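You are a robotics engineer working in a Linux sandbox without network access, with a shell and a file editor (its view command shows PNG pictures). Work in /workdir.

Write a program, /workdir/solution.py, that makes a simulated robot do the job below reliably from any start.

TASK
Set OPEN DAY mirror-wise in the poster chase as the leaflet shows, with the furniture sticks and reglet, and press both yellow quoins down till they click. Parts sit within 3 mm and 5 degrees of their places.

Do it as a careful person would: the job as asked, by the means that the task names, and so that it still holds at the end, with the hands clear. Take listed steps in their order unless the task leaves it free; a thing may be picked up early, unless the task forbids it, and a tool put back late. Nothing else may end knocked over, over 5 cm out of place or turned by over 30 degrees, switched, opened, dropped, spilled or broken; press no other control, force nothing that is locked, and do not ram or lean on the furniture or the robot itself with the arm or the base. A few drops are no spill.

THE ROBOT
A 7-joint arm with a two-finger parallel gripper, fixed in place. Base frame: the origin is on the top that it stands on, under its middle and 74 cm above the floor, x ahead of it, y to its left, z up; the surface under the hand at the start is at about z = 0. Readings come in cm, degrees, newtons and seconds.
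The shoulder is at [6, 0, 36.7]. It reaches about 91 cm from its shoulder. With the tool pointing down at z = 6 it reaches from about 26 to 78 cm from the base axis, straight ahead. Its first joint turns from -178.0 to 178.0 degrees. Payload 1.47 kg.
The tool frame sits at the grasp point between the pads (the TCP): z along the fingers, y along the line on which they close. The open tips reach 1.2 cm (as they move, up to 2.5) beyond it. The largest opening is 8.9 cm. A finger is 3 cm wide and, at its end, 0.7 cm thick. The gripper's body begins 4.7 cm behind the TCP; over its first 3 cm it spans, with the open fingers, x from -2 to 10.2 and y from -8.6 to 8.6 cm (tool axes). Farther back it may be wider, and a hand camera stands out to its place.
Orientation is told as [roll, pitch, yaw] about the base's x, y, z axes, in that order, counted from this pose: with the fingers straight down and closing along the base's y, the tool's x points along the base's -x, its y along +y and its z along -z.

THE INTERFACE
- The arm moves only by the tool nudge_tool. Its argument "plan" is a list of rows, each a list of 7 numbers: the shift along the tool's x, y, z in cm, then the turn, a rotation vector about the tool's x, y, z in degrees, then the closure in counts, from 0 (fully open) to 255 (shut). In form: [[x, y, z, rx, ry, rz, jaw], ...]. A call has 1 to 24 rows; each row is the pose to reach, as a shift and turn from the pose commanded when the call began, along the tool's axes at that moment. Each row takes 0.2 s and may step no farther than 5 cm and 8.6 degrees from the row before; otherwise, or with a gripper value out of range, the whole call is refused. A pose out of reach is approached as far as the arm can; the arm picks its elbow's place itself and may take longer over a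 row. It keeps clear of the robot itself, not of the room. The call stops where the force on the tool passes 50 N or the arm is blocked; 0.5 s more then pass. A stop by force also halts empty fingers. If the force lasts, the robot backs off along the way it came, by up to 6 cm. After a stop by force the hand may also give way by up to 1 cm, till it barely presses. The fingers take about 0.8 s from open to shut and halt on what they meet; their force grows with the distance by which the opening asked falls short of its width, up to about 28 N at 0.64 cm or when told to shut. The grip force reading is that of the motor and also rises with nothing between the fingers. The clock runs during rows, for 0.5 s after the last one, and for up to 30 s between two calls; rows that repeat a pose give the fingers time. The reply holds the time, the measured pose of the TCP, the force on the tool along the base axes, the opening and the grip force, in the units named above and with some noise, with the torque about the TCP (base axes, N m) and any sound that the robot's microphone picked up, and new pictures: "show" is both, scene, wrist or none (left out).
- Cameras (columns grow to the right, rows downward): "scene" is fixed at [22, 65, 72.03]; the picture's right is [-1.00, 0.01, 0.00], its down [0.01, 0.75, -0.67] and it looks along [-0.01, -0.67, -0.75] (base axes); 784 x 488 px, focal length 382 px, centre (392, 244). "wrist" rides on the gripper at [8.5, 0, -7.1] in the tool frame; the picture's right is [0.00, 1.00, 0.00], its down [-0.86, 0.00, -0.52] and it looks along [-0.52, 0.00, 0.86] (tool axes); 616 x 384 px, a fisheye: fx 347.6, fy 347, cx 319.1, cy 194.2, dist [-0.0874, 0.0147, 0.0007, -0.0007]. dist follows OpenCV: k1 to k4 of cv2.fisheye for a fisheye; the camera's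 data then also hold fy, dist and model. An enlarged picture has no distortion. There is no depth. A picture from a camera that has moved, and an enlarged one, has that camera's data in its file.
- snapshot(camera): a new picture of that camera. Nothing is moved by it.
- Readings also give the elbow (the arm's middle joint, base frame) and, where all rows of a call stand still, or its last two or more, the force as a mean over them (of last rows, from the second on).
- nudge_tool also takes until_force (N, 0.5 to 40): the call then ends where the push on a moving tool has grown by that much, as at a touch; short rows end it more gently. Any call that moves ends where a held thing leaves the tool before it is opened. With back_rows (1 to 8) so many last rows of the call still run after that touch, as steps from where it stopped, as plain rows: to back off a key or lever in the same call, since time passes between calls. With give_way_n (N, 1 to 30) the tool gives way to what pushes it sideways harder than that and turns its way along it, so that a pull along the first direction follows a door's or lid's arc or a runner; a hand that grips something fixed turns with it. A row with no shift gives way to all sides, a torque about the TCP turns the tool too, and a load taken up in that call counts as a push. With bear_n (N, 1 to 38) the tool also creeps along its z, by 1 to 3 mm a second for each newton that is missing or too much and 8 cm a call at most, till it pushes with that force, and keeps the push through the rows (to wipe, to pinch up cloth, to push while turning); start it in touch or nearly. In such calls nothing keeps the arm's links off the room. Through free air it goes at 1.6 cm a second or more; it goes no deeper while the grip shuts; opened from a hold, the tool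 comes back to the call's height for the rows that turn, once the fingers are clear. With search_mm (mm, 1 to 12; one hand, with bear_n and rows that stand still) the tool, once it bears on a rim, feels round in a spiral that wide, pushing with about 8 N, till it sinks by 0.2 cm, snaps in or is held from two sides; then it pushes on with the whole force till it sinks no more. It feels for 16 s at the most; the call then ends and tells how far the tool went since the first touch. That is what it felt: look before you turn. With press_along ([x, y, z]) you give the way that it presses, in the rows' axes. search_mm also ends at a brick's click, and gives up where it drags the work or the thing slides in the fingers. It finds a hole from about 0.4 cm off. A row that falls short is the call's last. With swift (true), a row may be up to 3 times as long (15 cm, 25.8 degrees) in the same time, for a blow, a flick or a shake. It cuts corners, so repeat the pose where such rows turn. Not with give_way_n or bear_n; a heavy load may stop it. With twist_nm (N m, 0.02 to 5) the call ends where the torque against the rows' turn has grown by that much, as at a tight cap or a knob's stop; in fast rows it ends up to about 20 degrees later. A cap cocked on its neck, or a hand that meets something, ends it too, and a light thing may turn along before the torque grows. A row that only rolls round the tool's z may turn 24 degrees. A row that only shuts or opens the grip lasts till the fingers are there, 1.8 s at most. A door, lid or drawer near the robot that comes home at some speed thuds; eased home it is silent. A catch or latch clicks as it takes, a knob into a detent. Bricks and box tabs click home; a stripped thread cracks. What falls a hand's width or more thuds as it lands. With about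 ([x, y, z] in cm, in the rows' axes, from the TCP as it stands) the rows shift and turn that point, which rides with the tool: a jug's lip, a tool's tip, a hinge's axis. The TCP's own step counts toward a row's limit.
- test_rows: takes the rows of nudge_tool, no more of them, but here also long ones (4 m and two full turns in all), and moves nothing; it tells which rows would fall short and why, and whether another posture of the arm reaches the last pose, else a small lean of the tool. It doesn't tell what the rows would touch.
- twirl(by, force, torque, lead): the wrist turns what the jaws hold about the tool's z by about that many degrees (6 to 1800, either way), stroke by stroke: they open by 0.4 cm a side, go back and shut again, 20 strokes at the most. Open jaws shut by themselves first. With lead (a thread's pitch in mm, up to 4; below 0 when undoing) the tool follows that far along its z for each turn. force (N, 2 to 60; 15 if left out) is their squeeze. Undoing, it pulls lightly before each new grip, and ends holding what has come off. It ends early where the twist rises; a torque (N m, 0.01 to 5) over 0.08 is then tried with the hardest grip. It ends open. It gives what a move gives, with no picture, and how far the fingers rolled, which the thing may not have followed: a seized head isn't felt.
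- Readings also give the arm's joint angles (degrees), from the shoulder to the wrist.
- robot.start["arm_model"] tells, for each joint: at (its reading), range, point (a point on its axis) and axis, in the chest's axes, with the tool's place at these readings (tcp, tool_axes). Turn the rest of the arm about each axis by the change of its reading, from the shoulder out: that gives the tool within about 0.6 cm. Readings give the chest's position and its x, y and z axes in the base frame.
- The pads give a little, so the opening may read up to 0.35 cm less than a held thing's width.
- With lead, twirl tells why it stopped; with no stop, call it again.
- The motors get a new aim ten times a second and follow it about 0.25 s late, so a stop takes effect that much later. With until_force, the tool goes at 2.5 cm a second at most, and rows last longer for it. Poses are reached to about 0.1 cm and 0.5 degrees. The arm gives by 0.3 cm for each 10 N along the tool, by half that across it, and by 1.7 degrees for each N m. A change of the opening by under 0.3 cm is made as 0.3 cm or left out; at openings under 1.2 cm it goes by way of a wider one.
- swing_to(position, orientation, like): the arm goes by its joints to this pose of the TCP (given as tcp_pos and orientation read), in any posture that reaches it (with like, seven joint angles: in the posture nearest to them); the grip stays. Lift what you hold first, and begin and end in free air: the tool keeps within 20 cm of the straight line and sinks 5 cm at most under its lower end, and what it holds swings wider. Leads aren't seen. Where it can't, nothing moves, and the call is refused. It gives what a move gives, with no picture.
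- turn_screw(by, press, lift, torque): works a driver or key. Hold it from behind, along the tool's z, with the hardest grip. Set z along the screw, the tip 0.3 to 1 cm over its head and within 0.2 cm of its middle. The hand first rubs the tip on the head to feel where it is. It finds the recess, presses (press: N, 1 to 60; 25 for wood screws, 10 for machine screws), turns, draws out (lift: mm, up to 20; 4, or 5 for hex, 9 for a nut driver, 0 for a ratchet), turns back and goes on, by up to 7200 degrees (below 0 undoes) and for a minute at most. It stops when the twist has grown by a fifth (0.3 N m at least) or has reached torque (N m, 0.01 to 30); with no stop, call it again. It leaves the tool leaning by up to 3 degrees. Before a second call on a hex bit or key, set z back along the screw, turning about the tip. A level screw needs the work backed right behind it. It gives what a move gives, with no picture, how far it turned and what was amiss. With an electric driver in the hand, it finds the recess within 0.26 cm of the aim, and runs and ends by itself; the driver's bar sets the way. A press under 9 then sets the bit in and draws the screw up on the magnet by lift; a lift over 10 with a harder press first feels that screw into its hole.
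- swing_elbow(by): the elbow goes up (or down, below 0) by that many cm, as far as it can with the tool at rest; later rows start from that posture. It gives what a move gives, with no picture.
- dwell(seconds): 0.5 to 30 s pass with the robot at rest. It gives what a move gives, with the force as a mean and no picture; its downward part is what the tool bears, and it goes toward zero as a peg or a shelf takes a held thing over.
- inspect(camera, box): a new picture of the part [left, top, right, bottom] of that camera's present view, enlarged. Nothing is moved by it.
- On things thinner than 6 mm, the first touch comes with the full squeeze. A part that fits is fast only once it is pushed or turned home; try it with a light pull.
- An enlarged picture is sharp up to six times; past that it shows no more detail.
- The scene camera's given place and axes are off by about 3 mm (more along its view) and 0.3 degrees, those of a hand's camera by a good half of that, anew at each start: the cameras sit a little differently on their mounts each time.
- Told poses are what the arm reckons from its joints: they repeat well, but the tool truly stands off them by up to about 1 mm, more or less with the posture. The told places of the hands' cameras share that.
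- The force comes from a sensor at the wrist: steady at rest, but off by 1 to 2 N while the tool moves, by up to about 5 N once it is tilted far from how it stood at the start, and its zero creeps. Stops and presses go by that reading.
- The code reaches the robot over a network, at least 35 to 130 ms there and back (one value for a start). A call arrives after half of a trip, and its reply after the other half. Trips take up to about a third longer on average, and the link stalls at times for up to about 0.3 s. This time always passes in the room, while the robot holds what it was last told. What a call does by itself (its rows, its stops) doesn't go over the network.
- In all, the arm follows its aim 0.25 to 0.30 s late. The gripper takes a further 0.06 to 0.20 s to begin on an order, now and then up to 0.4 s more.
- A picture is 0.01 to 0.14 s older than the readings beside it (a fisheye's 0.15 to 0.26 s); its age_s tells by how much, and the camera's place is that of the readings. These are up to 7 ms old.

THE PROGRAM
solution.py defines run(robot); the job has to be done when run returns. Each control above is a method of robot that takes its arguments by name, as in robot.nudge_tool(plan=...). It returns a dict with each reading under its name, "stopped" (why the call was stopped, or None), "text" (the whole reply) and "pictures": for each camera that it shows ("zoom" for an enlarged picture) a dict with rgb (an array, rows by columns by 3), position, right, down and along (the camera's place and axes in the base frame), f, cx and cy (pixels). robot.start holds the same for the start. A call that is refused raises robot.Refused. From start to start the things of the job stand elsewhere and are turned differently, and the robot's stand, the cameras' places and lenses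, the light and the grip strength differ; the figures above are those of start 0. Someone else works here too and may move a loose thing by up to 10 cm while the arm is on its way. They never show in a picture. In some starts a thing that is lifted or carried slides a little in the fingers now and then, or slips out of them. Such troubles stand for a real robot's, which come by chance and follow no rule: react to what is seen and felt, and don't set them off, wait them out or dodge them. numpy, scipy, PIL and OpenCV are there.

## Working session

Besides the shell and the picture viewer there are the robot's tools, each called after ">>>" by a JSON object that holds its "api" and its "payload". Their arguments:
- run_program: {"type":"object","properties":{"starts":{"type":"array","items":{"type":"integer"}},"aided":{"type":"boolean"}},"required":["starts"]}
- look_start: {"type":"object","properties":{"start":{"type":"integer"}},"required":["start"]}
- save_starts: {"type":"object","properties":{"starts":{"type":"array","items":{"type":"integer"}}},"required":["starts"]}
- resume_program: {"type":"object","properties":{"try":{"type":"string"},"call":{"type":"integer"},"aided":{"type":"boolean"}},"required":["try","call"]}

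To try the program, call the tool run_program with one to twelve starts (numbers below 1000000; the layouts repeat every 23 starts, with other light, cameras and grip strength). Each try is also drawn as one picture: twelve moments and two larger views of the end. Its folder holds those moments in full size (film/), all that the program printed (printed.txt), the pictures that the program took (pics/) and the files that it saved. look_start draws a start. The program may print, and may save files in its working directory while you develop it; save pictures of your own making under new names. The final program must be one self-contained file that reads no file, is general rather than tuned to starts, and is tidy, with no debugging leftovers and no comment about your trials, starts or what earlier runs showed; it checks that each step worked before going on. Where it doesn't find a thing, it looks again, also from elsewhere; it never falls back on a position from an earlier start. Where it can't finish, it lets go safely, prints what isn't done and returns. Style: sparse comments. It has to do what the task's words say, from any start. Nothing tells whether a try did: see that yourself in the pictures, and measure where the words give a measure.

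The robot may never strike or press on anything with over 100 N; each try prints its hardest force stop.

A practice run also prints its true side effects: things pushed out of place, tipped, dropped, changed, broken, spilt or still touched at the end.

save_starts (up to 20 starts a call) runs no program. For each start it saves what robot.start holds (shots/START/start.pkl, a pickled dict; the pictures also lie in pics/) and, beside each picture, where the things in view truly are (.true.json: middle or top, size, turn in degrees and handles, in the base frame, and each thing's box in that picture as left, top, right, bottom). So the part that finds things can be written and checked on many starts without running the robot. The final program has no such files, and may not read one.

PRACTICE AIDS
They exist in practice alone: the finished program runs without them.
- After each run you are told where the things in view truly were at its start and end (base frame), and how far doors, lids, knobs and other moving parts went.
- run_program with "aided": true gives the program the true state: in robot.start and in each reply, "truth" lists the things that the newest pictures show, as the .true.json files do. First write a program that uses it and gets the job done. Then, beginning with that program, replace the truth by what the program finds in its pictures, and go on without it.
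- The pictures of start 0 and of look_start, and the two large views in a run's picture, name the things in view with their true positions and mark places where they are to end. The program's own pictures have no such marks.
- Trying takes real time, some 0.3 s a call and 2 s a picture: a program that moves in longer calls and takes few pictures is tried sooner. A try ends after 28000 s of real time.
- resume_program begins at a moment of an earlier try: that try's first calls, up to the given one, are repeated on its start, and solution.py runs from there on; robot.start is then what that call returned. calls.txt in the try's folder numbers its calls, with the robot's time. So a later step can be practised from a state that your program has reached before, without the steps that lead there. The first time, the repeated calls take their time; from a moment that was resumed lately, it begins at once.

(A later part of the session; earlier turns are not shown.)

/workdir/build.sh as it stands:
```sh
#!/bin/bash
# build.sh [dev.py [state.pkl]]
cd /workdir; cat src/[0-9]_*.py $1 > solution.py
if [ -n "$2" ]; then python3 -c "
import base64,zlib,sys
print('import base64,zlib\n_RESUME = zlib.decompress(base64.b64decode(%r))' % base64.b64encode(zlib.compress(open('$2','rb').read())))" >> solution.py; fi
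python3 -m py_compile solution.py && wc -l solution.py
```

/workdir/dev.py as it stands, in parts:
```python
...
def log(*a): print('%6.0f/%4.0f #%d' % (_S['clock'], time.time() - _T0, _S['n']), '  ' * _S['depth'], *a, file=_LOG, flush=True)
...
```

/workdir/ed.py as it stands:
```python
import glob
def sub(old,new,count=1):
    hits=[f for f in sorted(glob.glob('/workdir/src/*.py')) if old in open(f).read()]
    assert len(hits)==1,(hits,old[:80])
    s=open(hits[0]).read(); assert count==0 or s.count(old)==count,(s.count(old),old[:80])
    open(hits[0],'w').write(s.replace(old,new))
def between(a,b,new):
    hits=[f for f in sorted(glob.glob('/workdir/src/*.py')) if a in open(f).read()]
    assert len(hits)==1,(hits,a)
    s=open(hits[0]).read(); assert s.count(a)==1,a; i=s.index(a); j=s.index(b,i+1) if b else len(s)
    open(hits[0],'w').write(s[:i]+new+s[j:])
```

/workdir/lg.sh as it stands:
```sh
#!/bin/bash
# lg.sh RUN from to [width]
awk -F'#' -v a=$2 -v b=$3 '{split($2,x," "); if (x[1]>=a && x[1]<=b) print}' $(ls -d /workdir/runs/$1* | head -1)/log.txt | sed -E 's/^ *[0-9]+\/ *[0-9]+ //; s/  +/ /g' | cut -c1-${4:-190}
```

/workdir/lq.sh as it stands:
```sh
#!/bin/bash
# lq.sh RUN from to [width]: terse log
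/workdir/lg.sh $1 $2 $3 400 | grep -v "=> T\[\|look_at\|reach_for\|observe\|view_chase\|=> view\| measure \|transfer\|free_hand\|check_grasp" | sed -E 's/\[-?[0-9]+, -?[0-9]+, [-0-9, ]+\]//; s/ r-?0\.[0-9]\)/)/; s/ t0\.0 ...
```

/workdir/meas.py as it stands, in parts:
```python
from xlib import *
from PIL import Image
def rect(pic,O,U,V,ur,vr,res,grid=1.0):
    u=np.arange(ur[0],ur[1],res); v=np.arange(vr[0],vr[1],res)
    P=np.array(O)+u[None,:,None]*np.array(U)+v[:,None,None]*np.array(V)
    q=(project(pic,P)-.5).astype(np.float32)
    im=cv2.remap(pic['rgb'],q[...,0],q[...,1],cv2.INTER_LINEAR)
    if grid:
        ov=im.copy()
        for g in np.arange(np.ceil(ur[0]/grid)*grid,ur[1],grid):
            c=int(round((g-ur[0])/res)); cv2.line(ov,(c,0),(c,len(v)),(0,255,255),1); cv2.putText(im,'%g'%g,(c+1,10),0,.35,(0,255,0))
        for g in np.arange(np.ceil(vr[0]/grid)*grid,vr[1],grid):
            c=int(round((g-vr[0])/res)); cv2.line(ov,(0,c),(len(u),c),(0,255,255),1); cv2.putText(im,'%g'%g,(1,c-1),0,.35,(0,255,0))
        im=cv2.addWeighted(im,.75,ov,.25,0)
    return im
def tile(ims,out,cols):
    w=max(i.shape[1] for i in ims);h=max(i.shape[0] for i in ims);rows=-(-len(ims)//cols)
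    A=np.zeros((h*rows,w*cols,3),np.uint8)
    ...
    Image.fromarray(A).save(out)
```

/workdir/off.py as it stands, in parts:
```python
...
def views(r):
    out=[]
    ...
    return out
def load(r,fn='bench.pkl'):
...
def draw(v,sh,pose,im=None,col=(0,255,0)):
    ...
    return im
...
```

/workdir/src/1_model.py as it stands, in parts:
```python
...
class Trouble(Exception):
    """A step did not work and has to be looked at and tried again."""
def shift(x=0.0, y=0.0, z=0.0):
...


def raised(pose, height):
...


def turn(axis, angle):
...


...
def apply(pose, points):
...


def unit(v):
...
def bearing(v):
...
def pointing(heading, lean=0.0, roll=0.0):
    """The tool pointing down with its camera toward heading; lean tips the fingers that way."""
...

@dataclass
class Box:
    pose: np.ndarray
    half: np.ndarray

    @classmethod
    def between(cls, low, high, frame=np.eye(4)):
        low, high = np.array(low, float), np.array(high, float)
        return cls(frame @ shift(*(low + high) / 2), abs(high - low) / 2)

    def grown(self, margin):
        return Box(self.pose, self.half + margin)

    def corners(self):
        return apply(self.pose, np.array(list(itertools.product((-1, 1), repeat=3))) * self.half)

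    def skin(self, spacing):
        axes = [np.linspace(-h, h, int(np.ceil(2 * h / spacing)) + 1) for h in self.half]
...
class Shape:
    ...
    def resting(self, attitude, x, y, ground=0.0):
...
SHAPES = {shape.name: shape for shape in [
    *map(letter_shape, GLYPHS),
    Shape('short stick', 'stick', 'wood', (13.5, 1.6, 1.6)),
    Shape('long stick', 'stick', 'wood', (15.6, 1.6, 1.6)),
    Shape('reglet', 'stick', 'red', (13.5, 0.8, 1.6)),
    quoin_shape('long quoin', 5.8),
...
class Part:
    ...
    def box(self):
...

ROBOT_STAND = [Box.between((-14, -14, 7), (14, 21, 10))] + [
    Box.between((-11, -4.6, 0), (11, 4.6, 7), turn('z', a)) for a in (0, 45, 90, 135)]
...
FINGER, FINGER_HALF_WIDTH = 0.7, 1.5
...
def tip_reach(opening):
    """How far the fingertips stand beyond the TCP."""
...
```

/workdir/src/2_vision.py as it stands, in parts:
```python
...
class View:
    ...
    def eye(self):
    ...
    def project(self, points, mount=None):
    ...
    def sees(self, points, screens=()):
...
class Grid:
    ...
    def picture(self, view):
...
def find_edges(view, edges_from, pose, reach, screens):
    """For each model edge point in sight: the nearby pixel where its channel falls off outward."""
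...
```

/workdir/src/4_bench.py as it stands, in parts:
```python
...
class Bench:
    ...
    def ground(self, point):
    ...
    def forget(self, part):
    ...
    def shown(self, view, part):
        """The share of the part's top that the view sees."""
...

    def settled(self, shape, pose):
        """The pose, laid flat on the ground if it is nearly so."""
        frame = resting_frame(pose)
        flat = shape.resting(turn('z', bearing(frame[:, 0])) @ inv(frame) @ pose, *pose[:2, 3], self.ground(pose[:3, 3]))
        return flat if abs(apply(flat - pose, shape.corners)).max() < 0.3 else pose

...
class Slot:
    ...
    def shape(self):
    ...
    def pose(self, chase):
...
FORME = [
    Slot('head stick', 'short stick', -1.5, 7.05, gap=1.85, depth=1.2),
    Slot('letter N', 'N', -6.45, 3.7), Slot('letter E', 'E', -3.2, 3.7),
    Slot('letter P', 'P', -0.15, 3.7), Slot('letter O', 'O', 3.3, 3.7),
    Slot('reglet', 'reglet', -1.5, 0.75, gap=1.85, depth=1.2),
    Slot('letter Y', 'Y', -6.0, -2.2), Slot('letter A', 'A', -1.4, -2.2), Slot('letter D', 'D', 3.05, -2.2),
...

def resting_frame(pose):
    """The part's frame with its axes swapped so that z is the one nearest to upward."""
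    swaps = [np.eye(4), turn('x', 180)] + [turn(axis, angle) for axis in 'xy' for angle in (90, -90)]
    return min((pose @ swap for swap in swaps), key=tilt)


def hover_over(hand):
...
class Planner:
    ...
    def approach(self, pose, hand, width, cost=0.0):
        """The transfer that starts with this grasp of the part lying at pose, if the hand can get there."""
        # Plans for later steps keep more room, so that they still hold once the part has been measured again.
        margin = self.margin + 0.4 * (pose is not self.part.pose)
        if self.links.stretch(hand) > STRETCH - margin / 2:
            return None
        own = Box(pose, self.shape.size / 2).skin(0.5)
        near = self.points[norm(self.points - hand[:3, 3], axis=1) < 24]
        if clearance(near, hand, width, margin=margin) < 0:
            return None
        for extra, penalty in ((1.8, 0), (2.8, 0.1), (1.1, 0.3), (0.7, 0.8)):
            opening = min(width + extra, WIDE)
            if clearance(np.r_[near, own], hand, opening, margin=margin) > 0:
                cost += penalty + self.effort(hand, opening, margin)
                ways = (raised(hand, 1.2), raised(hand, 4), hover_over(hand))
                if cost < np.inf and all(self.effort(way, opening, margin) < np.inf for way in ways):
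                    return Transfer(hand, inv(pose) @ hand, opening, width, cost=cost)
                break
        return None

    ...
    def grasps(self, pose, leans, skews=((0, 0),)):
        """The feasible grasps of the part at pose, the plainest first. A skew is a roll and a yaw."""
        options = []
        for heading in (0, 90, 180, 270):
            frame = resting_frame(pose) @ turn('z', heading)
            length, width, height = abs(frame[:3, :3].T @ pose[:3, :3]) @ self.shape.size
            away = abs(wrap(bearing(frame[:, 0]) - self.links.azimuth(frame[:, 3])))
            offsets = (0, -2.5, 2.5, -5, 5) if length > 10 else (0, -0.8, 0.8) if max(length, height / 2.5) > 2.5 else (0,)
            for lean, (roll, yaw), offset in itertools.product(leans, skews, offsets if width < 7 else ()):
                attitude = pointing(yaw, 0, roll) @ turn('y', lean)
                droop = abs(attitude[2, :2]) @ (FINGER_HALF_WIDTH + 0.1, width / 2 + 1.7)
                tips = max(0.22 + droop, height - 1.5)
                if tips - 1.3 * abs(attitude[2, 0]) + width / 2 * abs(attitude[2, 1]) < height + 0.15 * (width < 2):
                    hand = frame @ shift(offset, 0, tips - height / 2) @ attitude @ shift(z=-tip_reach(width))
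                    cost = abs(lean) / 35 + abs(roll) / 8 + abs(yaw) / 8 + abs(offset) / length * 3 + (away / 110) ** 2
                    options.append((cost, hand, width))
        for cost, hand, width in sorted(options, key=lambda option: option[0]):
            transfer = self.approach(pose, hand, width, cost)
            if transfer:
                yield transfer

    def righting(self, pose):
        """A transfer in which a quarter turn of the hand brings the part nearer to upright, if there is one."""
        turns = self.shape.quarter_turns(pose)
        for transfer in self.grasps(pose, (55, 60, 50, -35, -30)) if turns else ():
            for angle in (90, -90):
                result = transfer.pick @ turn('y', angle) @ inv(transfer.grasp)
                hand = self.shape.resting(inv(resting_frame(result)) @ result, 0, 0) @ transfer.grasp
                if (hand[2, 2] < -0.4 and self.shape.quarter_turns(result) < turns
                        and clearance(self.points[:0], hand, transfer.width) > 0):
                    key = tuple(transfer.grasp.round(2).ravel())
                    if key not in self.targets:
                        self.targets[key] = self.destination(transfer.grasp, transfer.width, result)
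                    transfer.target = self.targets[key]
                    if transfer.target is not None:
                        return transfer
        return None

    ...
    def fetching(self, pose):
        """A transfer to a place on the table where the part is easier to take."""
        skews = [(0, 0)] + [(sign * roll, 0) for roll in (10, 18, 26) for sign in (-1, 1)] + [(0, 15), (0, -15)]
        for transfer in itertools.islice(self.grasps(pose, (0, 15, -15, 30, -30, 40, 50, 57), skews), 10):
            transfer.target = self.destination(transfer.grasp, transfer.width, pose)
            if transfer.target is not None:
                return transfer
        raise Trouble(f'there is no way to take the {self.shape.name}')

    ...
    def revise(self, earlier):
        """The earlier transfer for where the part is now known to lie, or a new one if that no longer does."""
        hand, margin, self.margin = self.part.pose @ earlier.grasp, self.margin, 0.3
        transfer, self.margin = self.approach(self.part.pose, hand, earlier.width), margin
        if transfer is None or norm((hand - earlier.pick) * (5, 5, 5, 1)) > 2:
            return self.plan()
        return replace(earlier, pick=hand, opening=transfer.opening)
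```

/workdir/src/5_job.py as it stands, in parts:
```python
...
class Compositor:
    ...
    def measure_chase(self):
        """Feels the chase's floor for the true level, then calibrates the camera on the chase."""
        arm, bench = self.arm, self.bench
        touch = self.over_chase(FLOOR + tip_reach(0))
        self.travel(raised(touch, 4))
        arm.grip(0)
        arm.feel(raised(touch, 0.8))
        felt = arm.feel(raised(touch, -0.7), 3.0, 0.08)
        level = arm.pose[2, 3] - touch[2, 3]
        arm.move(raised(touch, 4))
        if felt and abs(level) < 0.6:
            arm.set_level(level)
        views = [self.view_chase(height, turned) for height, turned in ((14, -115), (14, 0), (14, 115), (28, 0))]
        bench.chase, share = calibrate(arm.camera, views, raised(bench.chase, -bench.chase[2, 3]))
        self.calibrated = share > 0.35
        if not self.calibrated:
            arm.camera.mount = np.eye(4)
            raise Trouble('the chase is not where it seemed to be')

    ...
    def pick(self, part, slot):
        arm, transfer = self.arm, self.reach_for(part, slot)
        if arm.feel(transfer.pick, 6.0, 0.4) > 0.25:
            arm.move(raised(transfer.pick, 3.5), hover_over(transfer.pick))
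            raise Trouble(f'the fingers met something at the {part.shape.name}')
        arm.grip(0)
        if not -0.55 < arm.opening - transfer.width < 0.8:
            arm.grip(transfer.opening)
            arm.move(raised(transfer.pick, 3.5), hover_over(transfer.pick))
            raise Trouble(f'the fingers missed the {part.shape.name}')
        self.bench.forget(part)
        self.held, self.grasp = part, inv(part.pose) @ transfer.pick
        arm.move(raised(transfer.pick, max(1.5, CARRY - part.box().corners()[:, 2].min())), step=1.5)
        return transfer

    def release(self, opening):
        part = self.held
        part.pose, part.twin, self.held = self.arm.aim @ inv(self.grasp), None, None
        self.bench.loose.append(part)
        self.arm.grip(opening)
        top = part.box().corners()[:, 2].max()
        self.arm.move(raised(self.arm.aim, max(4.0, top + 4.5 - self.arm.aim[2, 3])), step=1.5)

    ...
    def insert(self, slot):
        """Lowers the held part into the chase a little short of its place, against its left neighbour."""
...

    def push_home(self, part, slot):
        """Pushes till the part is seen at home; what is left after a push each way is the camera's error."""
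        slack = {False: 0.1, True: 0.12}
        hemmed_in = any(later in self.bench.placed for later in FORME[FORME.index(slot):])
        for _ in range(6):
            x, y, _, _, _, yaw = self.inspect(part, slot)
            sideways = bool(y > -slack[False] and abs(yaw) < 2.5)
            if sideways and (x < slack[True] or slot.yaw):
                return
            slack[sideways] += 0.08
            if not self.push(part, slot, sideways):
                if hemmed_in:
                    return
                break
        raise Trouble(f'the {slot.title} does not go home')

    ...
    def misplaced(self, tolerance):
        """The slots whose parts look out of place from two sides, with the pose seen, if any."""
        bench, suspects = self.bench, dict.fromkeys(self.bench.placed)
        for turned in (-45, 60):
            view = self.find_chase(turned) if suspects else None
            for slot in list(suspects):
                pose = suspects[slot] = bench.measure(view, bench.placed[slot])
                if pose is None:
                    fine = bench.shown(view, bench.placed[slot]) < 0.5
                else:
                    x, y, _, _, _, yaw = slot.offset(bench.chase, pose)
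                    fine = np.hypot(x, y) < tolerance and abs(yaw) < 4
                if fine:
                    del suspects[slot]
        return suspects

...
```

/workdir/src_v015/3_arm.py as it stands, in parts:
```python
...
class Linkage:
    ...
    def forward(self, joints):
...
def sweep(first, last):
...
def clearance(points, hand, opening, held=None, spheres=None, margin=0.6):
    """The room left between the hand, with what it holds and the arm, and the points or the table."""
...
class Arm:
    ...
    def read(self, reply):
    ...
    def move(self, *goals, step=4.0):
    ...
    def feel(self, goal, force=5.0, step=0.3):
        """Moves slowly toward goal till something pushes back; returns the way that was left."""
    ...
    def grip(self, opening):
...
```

```bash
cd /workdir && ls runs/017*/ | head -30 | tr '\n' ' '; cat > t_a.py <<'E'
from off import *
c=load('017','state17.pkl')
print([(p.shape.name,p.pose[:3,3].round(1)) for p in c.bench.loose], c.bench.unknown)
V=views('017')
ims=[]
for i in (3,5,6,9,10):
    v=V[i]; ims.append(cv2.resize(draw(v,SHAPES['B'],shift(38.1,-51,1.15)@turn('z',139)),None,fx=.4,fy=.4,interpolation=cv2.INTER_AREA))
v=views('015_start36')[69]; ims.append(cv2.resize(draw(v,SHAPES['B'],shift(38.1,-51,1.15)@turn('z',139)),None,fx=.4,fy=.4,interpolation=cv2.INTER_AREA))
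tile(ims,'my/a.png',3)
E
python3 t_a.py; ./lg.sh 017 27 28 | grep " \. "; grep -n " B P" runs/015_start36/log.txt | grep "=> \[\[0\.[0-9]* B" | sed -E 's/  +/ /g' | cut -c1-130
```

```text
bench.pkl calls.txt film film.png log.txt pics printed.txt solution.py state105.pkl state114.pkl state131.pkl state143.pkl state160.pkl state17.pkl state172.pkl state189.pkl state201.pkl state215.pkl state233.pkl state249.pkl state253.pkl state269.pkl state271.pkl state287.pkl state289.pkl state305.pkl state307.pkl state32.pkl state323.pkl state325.pkl [('short quoin', array([ 16.3, -21.8,   0.6])), ('long quoin', array([ 26.8, -18.7,   0.7])), ('A', array([ 31.7, -10.4,   1.1])), ('short stick', array([ 19.3, -10.5,   0.8])), ('long stick', array([ 14.7, -42.6,   0.8])), ('Y', array([ 27.8, -56.5,   1.2])), ('B', array([ 38.2, -51. ,   1.2])), ('V', array([ 62.3, -50.1,   1.2])), ('D', array([ 55. , -37.1,   1.2])), ('reglet', array([ 20. , -40. ,   6.8]))] [array([-29.37, -28.55,   1.  ])]
#27 . nudge 4 H(19.46,-42.22,18.58 h-101.9 l-35.0 r0.1) w 0.88 F [0.7, 0.5, -0.7] [-83, 30, 4, 99, 10, 82, 19] 
#28 . swing 0 H(42.82,-49.56,7.50 h12.3 l55.0 r-0.1) w 0.84 F [1.7, 0.3, -0.8] [-88, 55, 25, 95, 55, 42, -132] 
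63: 67/ 72 #41 recognise view16 [ 11.15 -39.25 1. ] => [[0.67 B P(12.06,-38.17,1.71 y148.3 t90.0)] [0.67 B P(12.06,-38.17,1.71 y-3
83: 80/ 91 #45 recognise view18 [ 38.08 -51.09 1. ] => [[0.91 B P(38.19,-50.98,1.15 y139.1 t0.0)] [0.67 B P(38.18,-50.97,1.15 y-41
```

```bash
cd /workdir && cat > t_a.py <<'E'
from off import *
c=load('017','state17.pkl'); L=c.arm.links
a=np.array([-83, 30, 4, 99, 10, 82, 19.]); b=np.array([-88, 55, 25, 95, 55, 42, -132.])
g=inv(shift(50,-48,.8+4.5)@turn('z',12.5))@L.forward(b)[0]
B=[p for p in c.bench.loose if p.shape.name=='B'][0].box().skin(.5)
for j in sweep(a,b)[::2]:
    h=L.forward(j)[0]; p=h@inv(g); print(h[:3,3],apply(p,[[6.75,0,0],[-6.75,0,0]]).ravel(),clearance(B,h,.8,Box(inv(g),SHAPES['reglet'].size/2)).round(2))
E
python3 t_a.py; ./lg.sh 017 32 34 | grep " \. "
```

```text
[ 20.35 -43.55  18.48] [ 22.84 -42.2    3.8   21.52 -41.15  17.2 ] 3.0
[ 23.52 -44.3   16.92] [ 28.83 -43.21   3.    24.53 -41.8   15.71] 2.78
[ 26.56 -45.03  15.55] [ 34.39 -44.     2.86  27.41 -42.48  14.31] 2.5
[ 29.44 -45.76  14.33] [ 39.38 -44.61   3.22  30.14 -43.23  12.98] 2.71
[ 32.12 -46.49  13.24] [ 43.7  -45.08   3.9   32.73 -44.04  11.7 ] 3.0
[ 34.57 -47.23  12.24] [ 47.33 -45.46   4.67  35.16 -44.93  10.48] 3.0
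[ 36.77 -47.98  11.29] [ 50.31 -45.77   5.37  37.4  -45.89   9.3 ] 3.0
[ 38.71 -48.72  10.37] [ 52.7  -46.03   5.83  39.43 -46.9    8.15] 2.93
[ 40.38 -49.43   9.43] [ 54.57 -46.26   5.94  41.21 -47.94   7.01] 3.0
[ 41.79 -50.09   8.44] [ 56.01 -46.45   5.63  42.75 -48.97   5.88] 3.0
#32 . nudge 4 H(42.88,-49.60,7.34 h12.7 l55.2 r-0.1) w 1.95 F [1.9, 0.5, -1.1] [-88, 56, 25, 94, 55, 43, -132] 
#33 . swing 0 H(51.39,-47.70,12.30 h12.7 l-0.0 r0.1) w 1.95 F [0.6, 0.5, -0.4] [-45, 51, 0, 75, 0, 53, -59] 
#34 . nudge 1 H(51.42,-47.71,12.33 h12.7 l-0.0 r0.1) w 5.44 F [0.5, 0.6, -0.5] [-45, 51, 0, 75, 0, 53, -59] 
```

View /workdir/my/a.png

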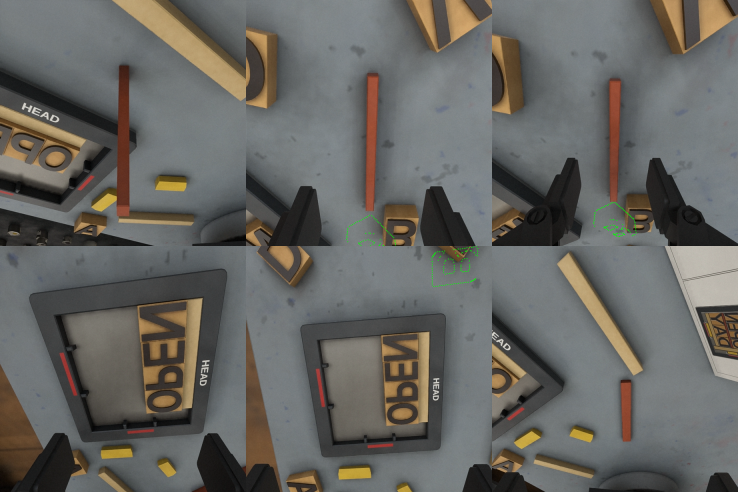

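```bash
cd /workdir && ./lg.sh 017 68 69 | grep " \. " | cut -c1-130; for r in runs/014_start18 runs/015_start18 runs/015_start36; do grep " \. " $r/log.txt | grep -B1 "held thing" | sed -E 's/  +/ /g' | cut -c1-150; done; grep -n "insert letter A" -A2 runs/015_start18/log.txt | sed -E 's/  +/ /g' | cut -c1-150; cat my/mc1.txt
```

```text
#68 . nudge 4 H(4.08,-25.94,7.41 h-94.4 l0.3 r0.0) w 0.84 F [0.4, 0.6, -0.6] [-88, 4, -4, 170, 4, 4, -3] 
#69 . swing 0 H(35.52,-32.30,7.43 h-43.1 l-0.0 r0.1) w 0.84 F [0.5, 0.5, -0.8] [-47, 24, 0, 135, 0, 20, -4] 
 242/ 199 #157 . nudge 5 H(69.28,7.41,7.55 h-8.8 l-0.1 r0.1) w 5.08 F [0.0, -0.1, -0.3] [7, 51, 0, 82, 0, 45, 15] 
 244/ 200 #158 . swing 0 H(65.01,2.25,7.68 h-33.3 l0.3 r0.4) w 0.0 F [0.1, -3.7, 0.0] [2, 43, 0, 97, 0, 38, 35] the held thing left the tool; the comm
--
 423/ 329 #288 . nudge 4 H(75.77,3.53,7.81 h90.9 l0.1 r-0.1) w 5.08 F [0.0, 0.3, -0.4] [2, 66, 0, 54, 0, 59, -87] 
 424/ 330 #289 . swing 0 H(67.77,6.33,9.08 h62.3 l0.3 r0.5) w 0.88 F [0.3, 0.9, -0.3] [5, 46, 0, 89, 0, 43, -56] the held thing left the tool; the com
 427/ 336 #305 . nudge 5 H(63.28,16.25,7.60 h0.7 l-0.0 r0.0) w 5.08 F [0.2, 0.0, -0.5] [16, 44, 0, 96, 0, 39, 14] 
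 429/ 337 #306 . swing 0 H(65.16,13.15,7.59 h-54.0 l-0.0 r0.1) w 0.2 F [0.3, -0.6, 0.2] [13, 46, -1, 93, 1, 40, 65] the held thing left the tool; the 
 313/ 255 #203 . swing 0 H(41.10,-57.34,12.41 h-36.3 l-3.7 r5.3) w 5.08 F [-0.1, 0.4, -0.1] [-54, 55, -2, 66, -4, 59, -17] 
 317/ 258 #204 . swing 0 H(46.02,-47.84,7.45 h42.5 l50.0 r-0.1) w 0.36 F [1.1, 0.2, -0.8] [-74, 66, 14, 67, 35, 70, -127] the held thing left the tool
--
 477/ 392 #296 . nudge 4 H(3.98,-26.16,7.41 h-94.5 l-0.1 r0.0) w 0.84 F [0.7, 0.8, -0.5] [-88, 4, -5, 169, 4, 5, -2] 
 478/ 393 #297 . swing 0 H(12.90,-31.67,7.60 h-76.9 l0.3 r-0.4) w 0.0 F [7.7, -0.6, 0.5] [-78, 11, 0, 158, 1, 10, -2] the held thing left the tool; th
577: 459/ 365 #323 insert letter A
578- 462/ 368 #324 . swing 0 H(46.60,7.81,7.80 h9.0 l-0.3 r0.1) w 5.08 F [0.2, 0.2, -0.4] [11, 20, 0, 140, 0, 19, 1] 
579- 462/ 368 #325 check_chase view74 [.]
7 start 17 short quoin [ 7. 24.] -> [10. 17.] yaw -92 gap 5.7 step 0 there is  1s
22 start 9 short quoin [14. 29.] -> [11. 21.] yaw 30 gap 5.7 step 0 there is  1s
29 start 17 short quoin [ 7. 24.] -> [ 7. 17.] yaw -98 gap 4.0 step 0 there is  1s
```

```bash
cd /workdir && cat > t_a.py <<'E'
from off import *
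ims=[]
def box(v,im,b,col):
    C=b.corners()
    for i,j in itertools.combinations(range(8),2):
        if bin(i^j).count('1')==1:
            P=v.project(np.linspace(C[i],C[j],60))
            for q in P[::2]: cv2.circle(im,tuple(np.clip(q,-9,999).astype(int)),1,col,-1)
for r in ('015_start43','015_start18','015_start30','015_start36'):
    V=views(r); n=0
    for v in V[14:]:
        C=ROBOT_STAND[0].corners()
        if v.sees(C).sum()>=2 and n<2 and min(norm(C-v.eye,axis=1))<36:
            im=(255*(v.picture['rgb']/255)**.5).astype(np.uint8); box(v,im,ROBOT_STAND[0],(255,0,0)); n+=1
            q=v.project(C[v.sees(C)])[0].astype(int); x,y=np.clip(q-125,0,np.array([v.width,v.height])-250)
            ims.append(im[y:y+250,x:x+250])
tile(ims,'my/a.png',4)
E
python3 t_a.py
```

```text
(no output)
```

View /workdir/my/a.png

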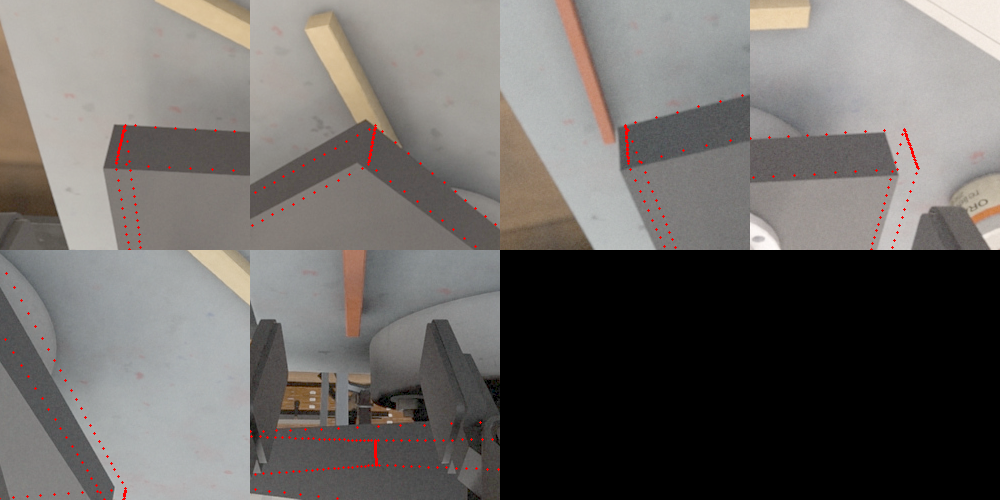

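```bash
cd /workdir && cat > t_a.py <<'E'
from off import *
edges={'x+':((14,-11,7),(14,19,7),(1,0,0)),'y+':((0,21,7),(12,21,7),(0,1,0)),'y-':((0,-14,7),(12,-14,7),(0,-1,0))}
for r in ('015_start43','015_start18','015_start30','015_start36','013_start0','013_start5','014_start13','014_start7'):
    V=views(r); out=r
    for k,(a,b,n) in edges.items():
        a,b,n=map(lambda x:np.array(x,float),(a,b,n)); P=np.linspace(a,b,40); res=[]
        for v in V[1:]:
            v.camera.mount=V[-1].camera.mount
            if (v.eye-a)@n<1 or norm(v.eye-P,axis=1).min()>55: continue
            m=find_edges(v,lambda e:[('dark',P,np.tile(unit(b-a),(40,1)),np.tile(n,(40,1)))],np.eye(4),1.8,[])
            if not m or m[3].sum()<8: continue
            p,px,o,g=m; e0=((v.project(p)-px)*o).sum(1); e1=((v.project(p+n)-px)*o).sum(1); d=(e0/(e0-e1))[g]
            if np.median(abs(d-np.median(d)))<.1: res.append((((v.eye-a)@n)/(v.eye[2]-7),np.median(d)))
        res=np.array(sorted(res)); out+=f' | {k} '+(' '.join('%.1f:%.2f'%tuple(x) for x in res[np.unique([0,len(res)//2,len(res)-1])]) if len(res) else '')
    print(out)
E
python3 t_a.py; cat my/mc1.txt
```

```text
015_start43 | x+ 0.1:-0.26 0.7:0.16 1.8:0.44 | y+ 0.1:0.70 0.9:0.82 1.7:1.02 | y- 0.3:-0.88 0.6:-0.66 0.7:-0.60
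015_start18 | x+ 0.2:-0.23 0.7:-0.00 1.4:-0.30 | y+ 0.1:0.64 0.3:0.42 0.5:0.52 | y- 0.3:-1.06 0.7:-0.90
015_start30 | x+ 0.2:0.04 0.7:-0.08 1.2:-0.03 | y+ 0.1:0.55 0.5:0.52 | y- 0.3:-0.87 0.7:-0.69
015_start36 | x+ 0.2:-0.20 0.7:-0.16 3.2:0.36 | y+ 0.1:0.71 0.5:0.64 | y- 0.3:-0.93 0.7:-0.83 0.9:-0.95
013_start0 | x+ 0.2:0.16 0.7:0.22 0.9:0.16 | y+ 0.1:0.89 0.5:0.99 | y- 0.3:-1.14 0.7:-1.03
013_start5 | x+ 0.2:-0.31 0.7:-0.03 1.2:-0.05 | y+ 0.1:0.66 0.5:0.53 | y- 0.3:-1.10 0.7:-0.95
014_start13 | x+ 0.2:-0.28 0.7:-0.26 1.0:-0.18 | y+ 0.1:0.66 0.5:0.60 | y- 0.3:-0.97 0.6:-1.01 0.7:-1.01
014_start7 | x+ 0.2:-0.28 0.7:-0.02 1.0:-0.06 | y+ 0.1:0.67 0.5:0.75 | y- 0.3:-0.93 0.6:-0.72
7 start 17 short quoin [ 7. 24.] -> [10. 17.] yaw -92 gap 5.7 step 0 there is  1s
22 start 9 short quoin [14. 29.] -> [11. 21.] yaw 30 gap 5.7 step 0 there is  1s
29 start 17 short quoin [ 7. 24.] -> [ 7. 17.] yaw -98 gap 4.0 step 0 there is  1s
```

```bash
cd /workdir && ps aux | grep t_mc | head -3; cat > /tmp/e2.py <<'E'
import sys; sys.path.insert(0,'/workdir')
from ed import *
sub("Box.between((-14, -14, 7), (14, 21, 10))","Box.between((-14, -13.2, 6.8), (13.9, 21.8, 10))")
sub('''    def settled(self, shape, pose):
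        """The pose, laid flat on the ground if it is nearly so."""
        frame = resting_frame(pose)
        flat = shape.resting(turn('z', bearing(frame[:, 0])) @ inv(frame) @ pose, *pose[:2, 3], self.ground(pose[:3, 3]))
        return flat if''','''    def flattened(self, shape, pose):
        frame = resting_frame(pose)
        return shape.resting(turn('z', bearing(frame[:, 0])) @ inv(frame) @ pose, *pose[:2, 3], self.ground(pose[:3, 3]))

    def settled(self, shape, pose):
        """The pose, laid flat on the ground if it is nearly so."""
        flat = self.flattened(shape, pose)
        return flat if''')
sub("        part.pose, part.twin, self.held = self.arm.aim @ inv(self.grasp), None, None\n",
    "        part.pose = self.bench.flattened(part.shape, self.arm.aim @ inv(self.grasp))\n        part.twin = self.held = None\n")
sub('''            arm.move(raised(transfer.pick, 3.5), hover_over(transfer.pick))
            raise Trouble(f'the fingers met something at the {part.shape.name}')
        arm.grip(0)
        if not -0.55 < arm.opening - transfer.width < 0.8:
            arm.grip(transfer.opening)
            arm.move(raised(transfer.pick, 3.5), hover_over(transfer.pick))
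            raise Trouble(f'the fingers missed the {part.shape.name}')
        self.bench.forget(part)
        self.held, self.grasp = part, inv(part.pose) @ transfer.pick
''','''            arm.grip(0)
        if blocked or not -0.55 < arm.opening - transfer.width < 0.8:
            arm.grip(transfer.opening)
            arm.move(raised(transfer.pick, 3.5), hover_over(transfer.pick))
            raise Trouble(f'the fingers did not get hold of the {part.shape.name}')
        self.held, self.grasp = part, transfer.grasp
''')
sub('''        if arm.feel(transfer.pick, 6.0, 0.4) > 0.25:
''','''        self.bench.forget(part)
        blocked = arm.feel(transfer.pick, 6.0, 0.4) > 0.25
        if not blocked:
''')
between("@dataclass\nclass Transfer","def resting_frame",'''@dataclass
class Transfer:
    """Take the part lying at source with the hand at pick; once it is held, the hand is at grasp in its frame.

    Then set it down at target, or bring it to the chase with its frame turned by alike.
    """
    source: np.ndarray
    pick: np.ndarray
    grasp: np.ndarray
    opening: float
    width: float
    cost: float = 0.0
    target: np.ndarray = None
    alike: np.ndarray = None


''')
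sub("((1.8, 0), (2.8, 0.1), (1.1, 0.3), (0.7, 0.8))","((1.8, 0), (2.8, 0.1), (1.1, 0.3), (0.7, 0.8), (4.2, 0.8))")
sub("return Transfer(hand, inv(pose) @ hand, opening, width, cost=cost)","return Transfer(pose, hand, inv(pose) @ hand, opening, width, cost)")
between("            for lean, (roll, yaw), offset in","    def righting(self",'''            for lean, (roll, yaw), offset in itertools.product(leans, skews, offsets if width < 7 else ()):
                attitude = pointing(0, 0, roll) @ turn('y', lean)
                droop = abs(attitude[2, :2]) @ (FINGER_HALF_WIDTH + 0.1, width / 2 + 1.7)
                tips = max(0.22 + droop, height - 1.5 if height < 10 else height / 2)
                if tips - 1.3 * abs(attitude[2, 0]) + width / 2 * abs(attitude[2, 1]) < height + 0.15 * (width < 2):
                    pinch, tool = frame @ shift(offset, 0, tips - height / 2), attitude @ shift(z=-tip_reach(width))
                    cost = abs(lean) / 35 + abs(roll) / 8 + abs(yaw) / 8 + abs(offset) / length * 3 + (away / 110) ** 2
                    options.append((cost, pinch @ turn('z', yaw) @ tool, inv(pose) @ pinch @ tool, width))
        for cost, hand, grasp, width in sorted(options, key=lambda option: option[0]):
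            transfer = self.approach(pose, hand, width, cost)
            if transfer:
                yield replace(transfer, grasp=grasp)

''')
sub("A skew is a roll and a yaw.","A skew is a roll and a yaw.\n\n        The closing fingers turn the part by the yaw.\n        ")
sub("        skews = [(0, 0)] + [(sign * roll, 0) for roll in (10, 18, 26) for sign in (-1, 1)] + [(0, 15), (0, -15)]\n",
    "        skews = [(0, 0)] + [(sign * roll, sign * yaw) for sign in (-1, 1)\n                            for roll, yaw in ((10, 0), (18, 0), (26, 0), (0, 15), (0, 28), (0, 38))]\n")
sub("        hand, margin, self.margin = self.part.pose @ earlier.grasp, self.margin, 0.3\n","        hand, margin, self.margin = self.part.pose @ inv(earlier.source) @ earlier.pick, self.margin, 0.3\n")
sub("return replace(earlier, pick=hand, opening=transfer.opening)","return replace(earlier, source=self.part.pose, pick=hand, opening=transfer.opening)")
sub('''                    fine = bench.shown(view, bench.placed[slot]) < 0.5
''','''                    shaded = not slot.shape.glyph and self.hemmed_in(slot)
                    fine = shaded or bench.shown(view, bench.placed[slot]) < 0.5
''')
sub('''        hemmed_in = any(later in self.bench.placed for later in FORME[FORME.index(slot):])
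''','')
sub("                if hemmed_in:","                if self.hemmed_in(slot):")
sub('''    def push_home(self''','''    def hemmed_in(self, slot):
        return any(later in self.bench.placed for later in FORME[FORME.index(slot) + 1:])

    def push_home(self''')
E
python3 /tmp/e2.py; pkill -f t_mc.py; cat my/mc1.txt | tail -3;  ./build.sh dev.py runs/015_start36/trouble305.pkl; export OMP_NUM_THREADS=1 OPENBLAS_NUM_THREADS=1; setsid nohup python3 t_mc.py 1 150 > my/mc1.txt 2>&1 &
```

```text
agent     4327  0.0  0.0   4320  2668 ?        S    10:52   0:00 grep t_mc
7 start 17 short quoin [ 7. 24.] -> [10. 17.] yaw -92 gap 5.7 step 0 there is  1s
22 start 9 short quoin [14. 29.] -> [11. 21.] yaw 30 gap 5.7 step 0 there is  1s
29 start 17 short quoin [ 7. 24.] -> [ 7. 17.] yaw -98 gap 4.0 step 0 there is  1s
2033 solution.py
```

>>> {"api": "resume_program", "payload": {"try": "015_start36", "call": 305}}

```text
start 36: the program ran to its end; ended at 1011 s after 327 calls; force stops 0; side effects: none; picture: runs/018_start36/film.png
truly, at the start (base frame, cm): poster chase middle [34.2, -32.2, 1.0], turned 137.0 degrees; letter o block middle [55.5, -65.2, 1.2], turned 85.0 degrees; letter p block middle [49.6, -49.6, 1.2], turned -36.0 degrees; letter e block middle [36.6, -63.2, 1.2], turned 168.0 degrees; letter n block middle [44.8, -56.2, 1.2], turned 11.0 degrees; letter d block middle [54.9, -37.2, 1.2], turned 90.0 degrees; letter a block middle [31.8, -10.6, 1.2], turned 146.0 degrees; letter y block middle [27.8, -56.4, 1.2], turned 75.0 degrees; short furniture stick middle [19.5, -10.7, 0.8], turned 164.0 degrees; short furniture stick middle [2.4, -24.5, 0.8], turned 33.0 degrees; thin reglet middle [18.0, 2.5, 0.8], turned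 -35.0 degrees; long furniture stick middle [14.8, -42.6, 0.8], turned -46.0 degrees; long quoin middle [26.9, -18.8, 0.6], turned -134.0 degrees; short quoin middle [16.5, -21.9, 0.6], turned -106.0 degrees; letter b block middle [38.1, -51.0, 1.2], turned 139.0 degrees
truly, at the end (base frame, cm): poster chase middle [34.2, -32.2, 1.0], turned 137.0 degrees; letter o block middle [29.2, -32.7, 1.6], turned -43.0 degrees; letter p block middle [31.7, -35.0, 1.6], turned 137.0 degrees; letter e block middle [34.0, -37.1, 1.6], turned 137.0 degrees; letter n block middle [36.4, -39.3, 1.6], turned -43.0 degrees; letter d block middle [33.4, -28.5, 1.6], turned 137.0 degrees; letter a block middle [36.7, -31.6, 1.6], turned 137.0 degrees; letter y block middle [40.1, -34.7, 1.6], turned 137.0 degrees; short furniture stick middle [39.1, -29.2, 1.2], turned 137.0 degrees; short furniture stick middle [30.5, -38.4, 1.2], turned 137.0 degrees; thin reglet middle [34.8, -33.8, 1.2], turned 137.0 degrees; long furniture stick middle [29.7, -28.2, 1.2], turned -133.0 degrees; long quoin middle [40.2, -28.0, 1.5], turned -43.0 degrees; short quoin middle [28.6, -27.1, 1.5], turned -43.0 degrees; letter b block middle [38.1, -51.0, 1.2], turned 139.0 degrees; letter v block middle [62.2, -50.1, 1.2], turned 137.0 degrees
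OPEN DAY is set and locked
done 13/13, clock 1011, real 508, calls 327
```

```bash
cd /workdir && cat my/mc1.txt; ./build.sh dev.py; cat > chk.py <<'E'
# chk.py RUNPREFIX: summary of dev logs
import sys,glob,re
for d in sorted(glob.glob(f'/workdir/runs/{sys.argv[1]}*')):
    L=open(d+'/log.txt').read()
    ih=[float(x) for x in re.findall(r'inhand view\d+ (\S+)',L)]
    me=[float(x) for x in re.findall(r'=> \[\[(\S+) .*\n.* measure ',L)]
    F=[max(abs(float(v)) for v in m.split(',')) for m in re.findall(r' F \[([^\]]*)\]',L)]
    print(d.split('/')[-1],'inhand',sorted(ih)[:3],'measure',sorted(me)[:6],'refused',L.count('REFUSED'),'Fmax',max(F),re.findall(r'misplaced => (.*)',L))
E
python3 chk.py 018; ./lq.sh 018 255 330 120 | grep "recognise\|inspect =>" | cut -c1-110 | tail -45
```

```text
bash: line 300: setsid: command not found
2031 solution.py
018_start36 inhand [0.67, 0.78, 0.93] measure [0.21, 0.23, 0.46, 0.57, 0.6, 0.71] refused 2 Fmax 10.5 ['[]', '[]']
#261 recognise view50 [ 40.06 -28.15 1.45] => [[1.03 long quoin P(40.05,-28.04,1.45 y136.7)]]
#261 inspect => [ 0.08 -0.07 -0. 0. -0.01 -0.18]
#270 recognise view51 [ 16.35 -21.83 0.65] => [[0.99 short quoin P(16.48,-21.93,0.65 y164.4 t90.0)] [0.84 shor
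#270 recognise view51 [ 16.35 -21.83 0.65] => [[0.84 short quoin H(16.49,-21.85,1.05 h164.4)]]
#272 recognise view52 [ 16.48 -21.93 0.65] => [[0.98 short quoin P(16.46,-21.91,0.65 y164.4 t90.0)] [0.84 shor
#272 recognise view52 [ 16.48 -21.93 0.65] => [[0.79 short quoin H(16.44,-22.02,1.05 h164.5)]]
#285 recognise view53 [ 12. -40. 0.65] => [[0.87 short quoin P(11.97,-40.09,0.65 y68.7 t90.0)] [0.75 short quo
#285 recognise view53 [ 12. -40. 0.65] => [[0.81 short quoin H(12.04,-40.11,1.05 h68.6)]]
#287 recognise view54 [ 11.97 -40.09 0.65] => [[0.91 short quoin P(12.01,-40.05,0.65 y68.7 t90.0)] [0.80 short
#287 recognise view54 [ 11.97 -40.09 0.65] => [[0.68 short quoin H(12.26,-40.16,1.05 h66.5)]]
#301 recognise view55 [ 14. -42. 1.05] => [[0.92 short quoin P(14.01,-42.01,1.05 y70.6)] [0.47 short quoin P(1
#301 recognise view55 [ 14. -42. 1.05] => [[0.90 short quoin H(14.06,-41.84,1.05 h70.9)]]
#303 recognise view56 [ 14.01 -42.01 1.05] => [[0.92 short quoin P(14.01,-42.00,1.05 y71.0)] [0.48 short quoin
#303 recognise view56 [ 14.01 -42.01 1.05] => [[0.89 short quoin H(14.07,-41.83,1.05 h71.0)]]
#317 recognise view59 [ 28.79 -27.01 1.45] => [[0.97 short quoin P(28.65,-27.20,1.45 y47.0)]]
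#317 inspect => [ 0.24 0.03 0. -0.01 -0. -0.01]
#326 recognise view60 [ 30.41 -38.48 1.2 ] => [[0.83 short stick P(30.41,-38.58,1.20 y137.1)]]
#326 recognise view60 [ 36.31 -39.41 1.55] => [[0.82 N P(36.26,-39.46,1.55 y136.9)]]
#326 recognise view60 [ 33.94 -37.19 1.55] => [[0.90 E P(33.91,-37.16,1.55 y136.8)] [0.55 E P(34.57,-37.84,1.5
#326 recognise view60 [ 31.71 -35.11 1.55] => [[0.81 P P(31.68,-35.07,1.55 y136.6)] [0.28 P P(32.07,-34.59,1.5
#326 recognise view60 [ 29.18 -32.76 1.55] => [[0.76 O P(29.12,-32.70,1.55 y136.5)]]
#326 recognise view60 [ 34.71 -33.87 1.2 ] => [[0.23 reglet P(34.86,-33.42,1.20 y135.0)]]
#326 recognise view60 [ 40.01 -34.79 1.55] => [[0.88 Y P(40.05,-34.73,1.55 y136.9)] [0.41 Y P(41.05,-33.75,1.5
#326 recognise view60 [ 36.65 -31.65 1.55] => [[0.92 A P(36.65,-31.58,1.55 y136.9)] [0.43 A P(36.25,-31.80,1.5
#326 recognise view60 [ 33.39 -28.61 1.55] => [[0.83 D P(33.34,-28.50,1.55 y137.4)] [0.46 D P(33.27,-28.44,1.5
#326 recognise view60 [ 39. -29.27 1.2 ] => [[0.57 short stick P(39.19,-29.19,1.20 y136.8)]]
#326 recognise view60 [ 29.7 -28.17 1.2 ] => [[0.74 long stick P(29.53,-28.18,1.20 y47.1)]]
#326 recognise view60 [ 40.08 -28.12 1.45] => [[0.46 long quoin P(40.53,-27.52,1.45 y136.9)]]
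#326 recognise view60 [ 28.59 -27.14 1.45] => [[0.60 short quoin P(28.54,-26.94,1.45 y46.9)]]
```

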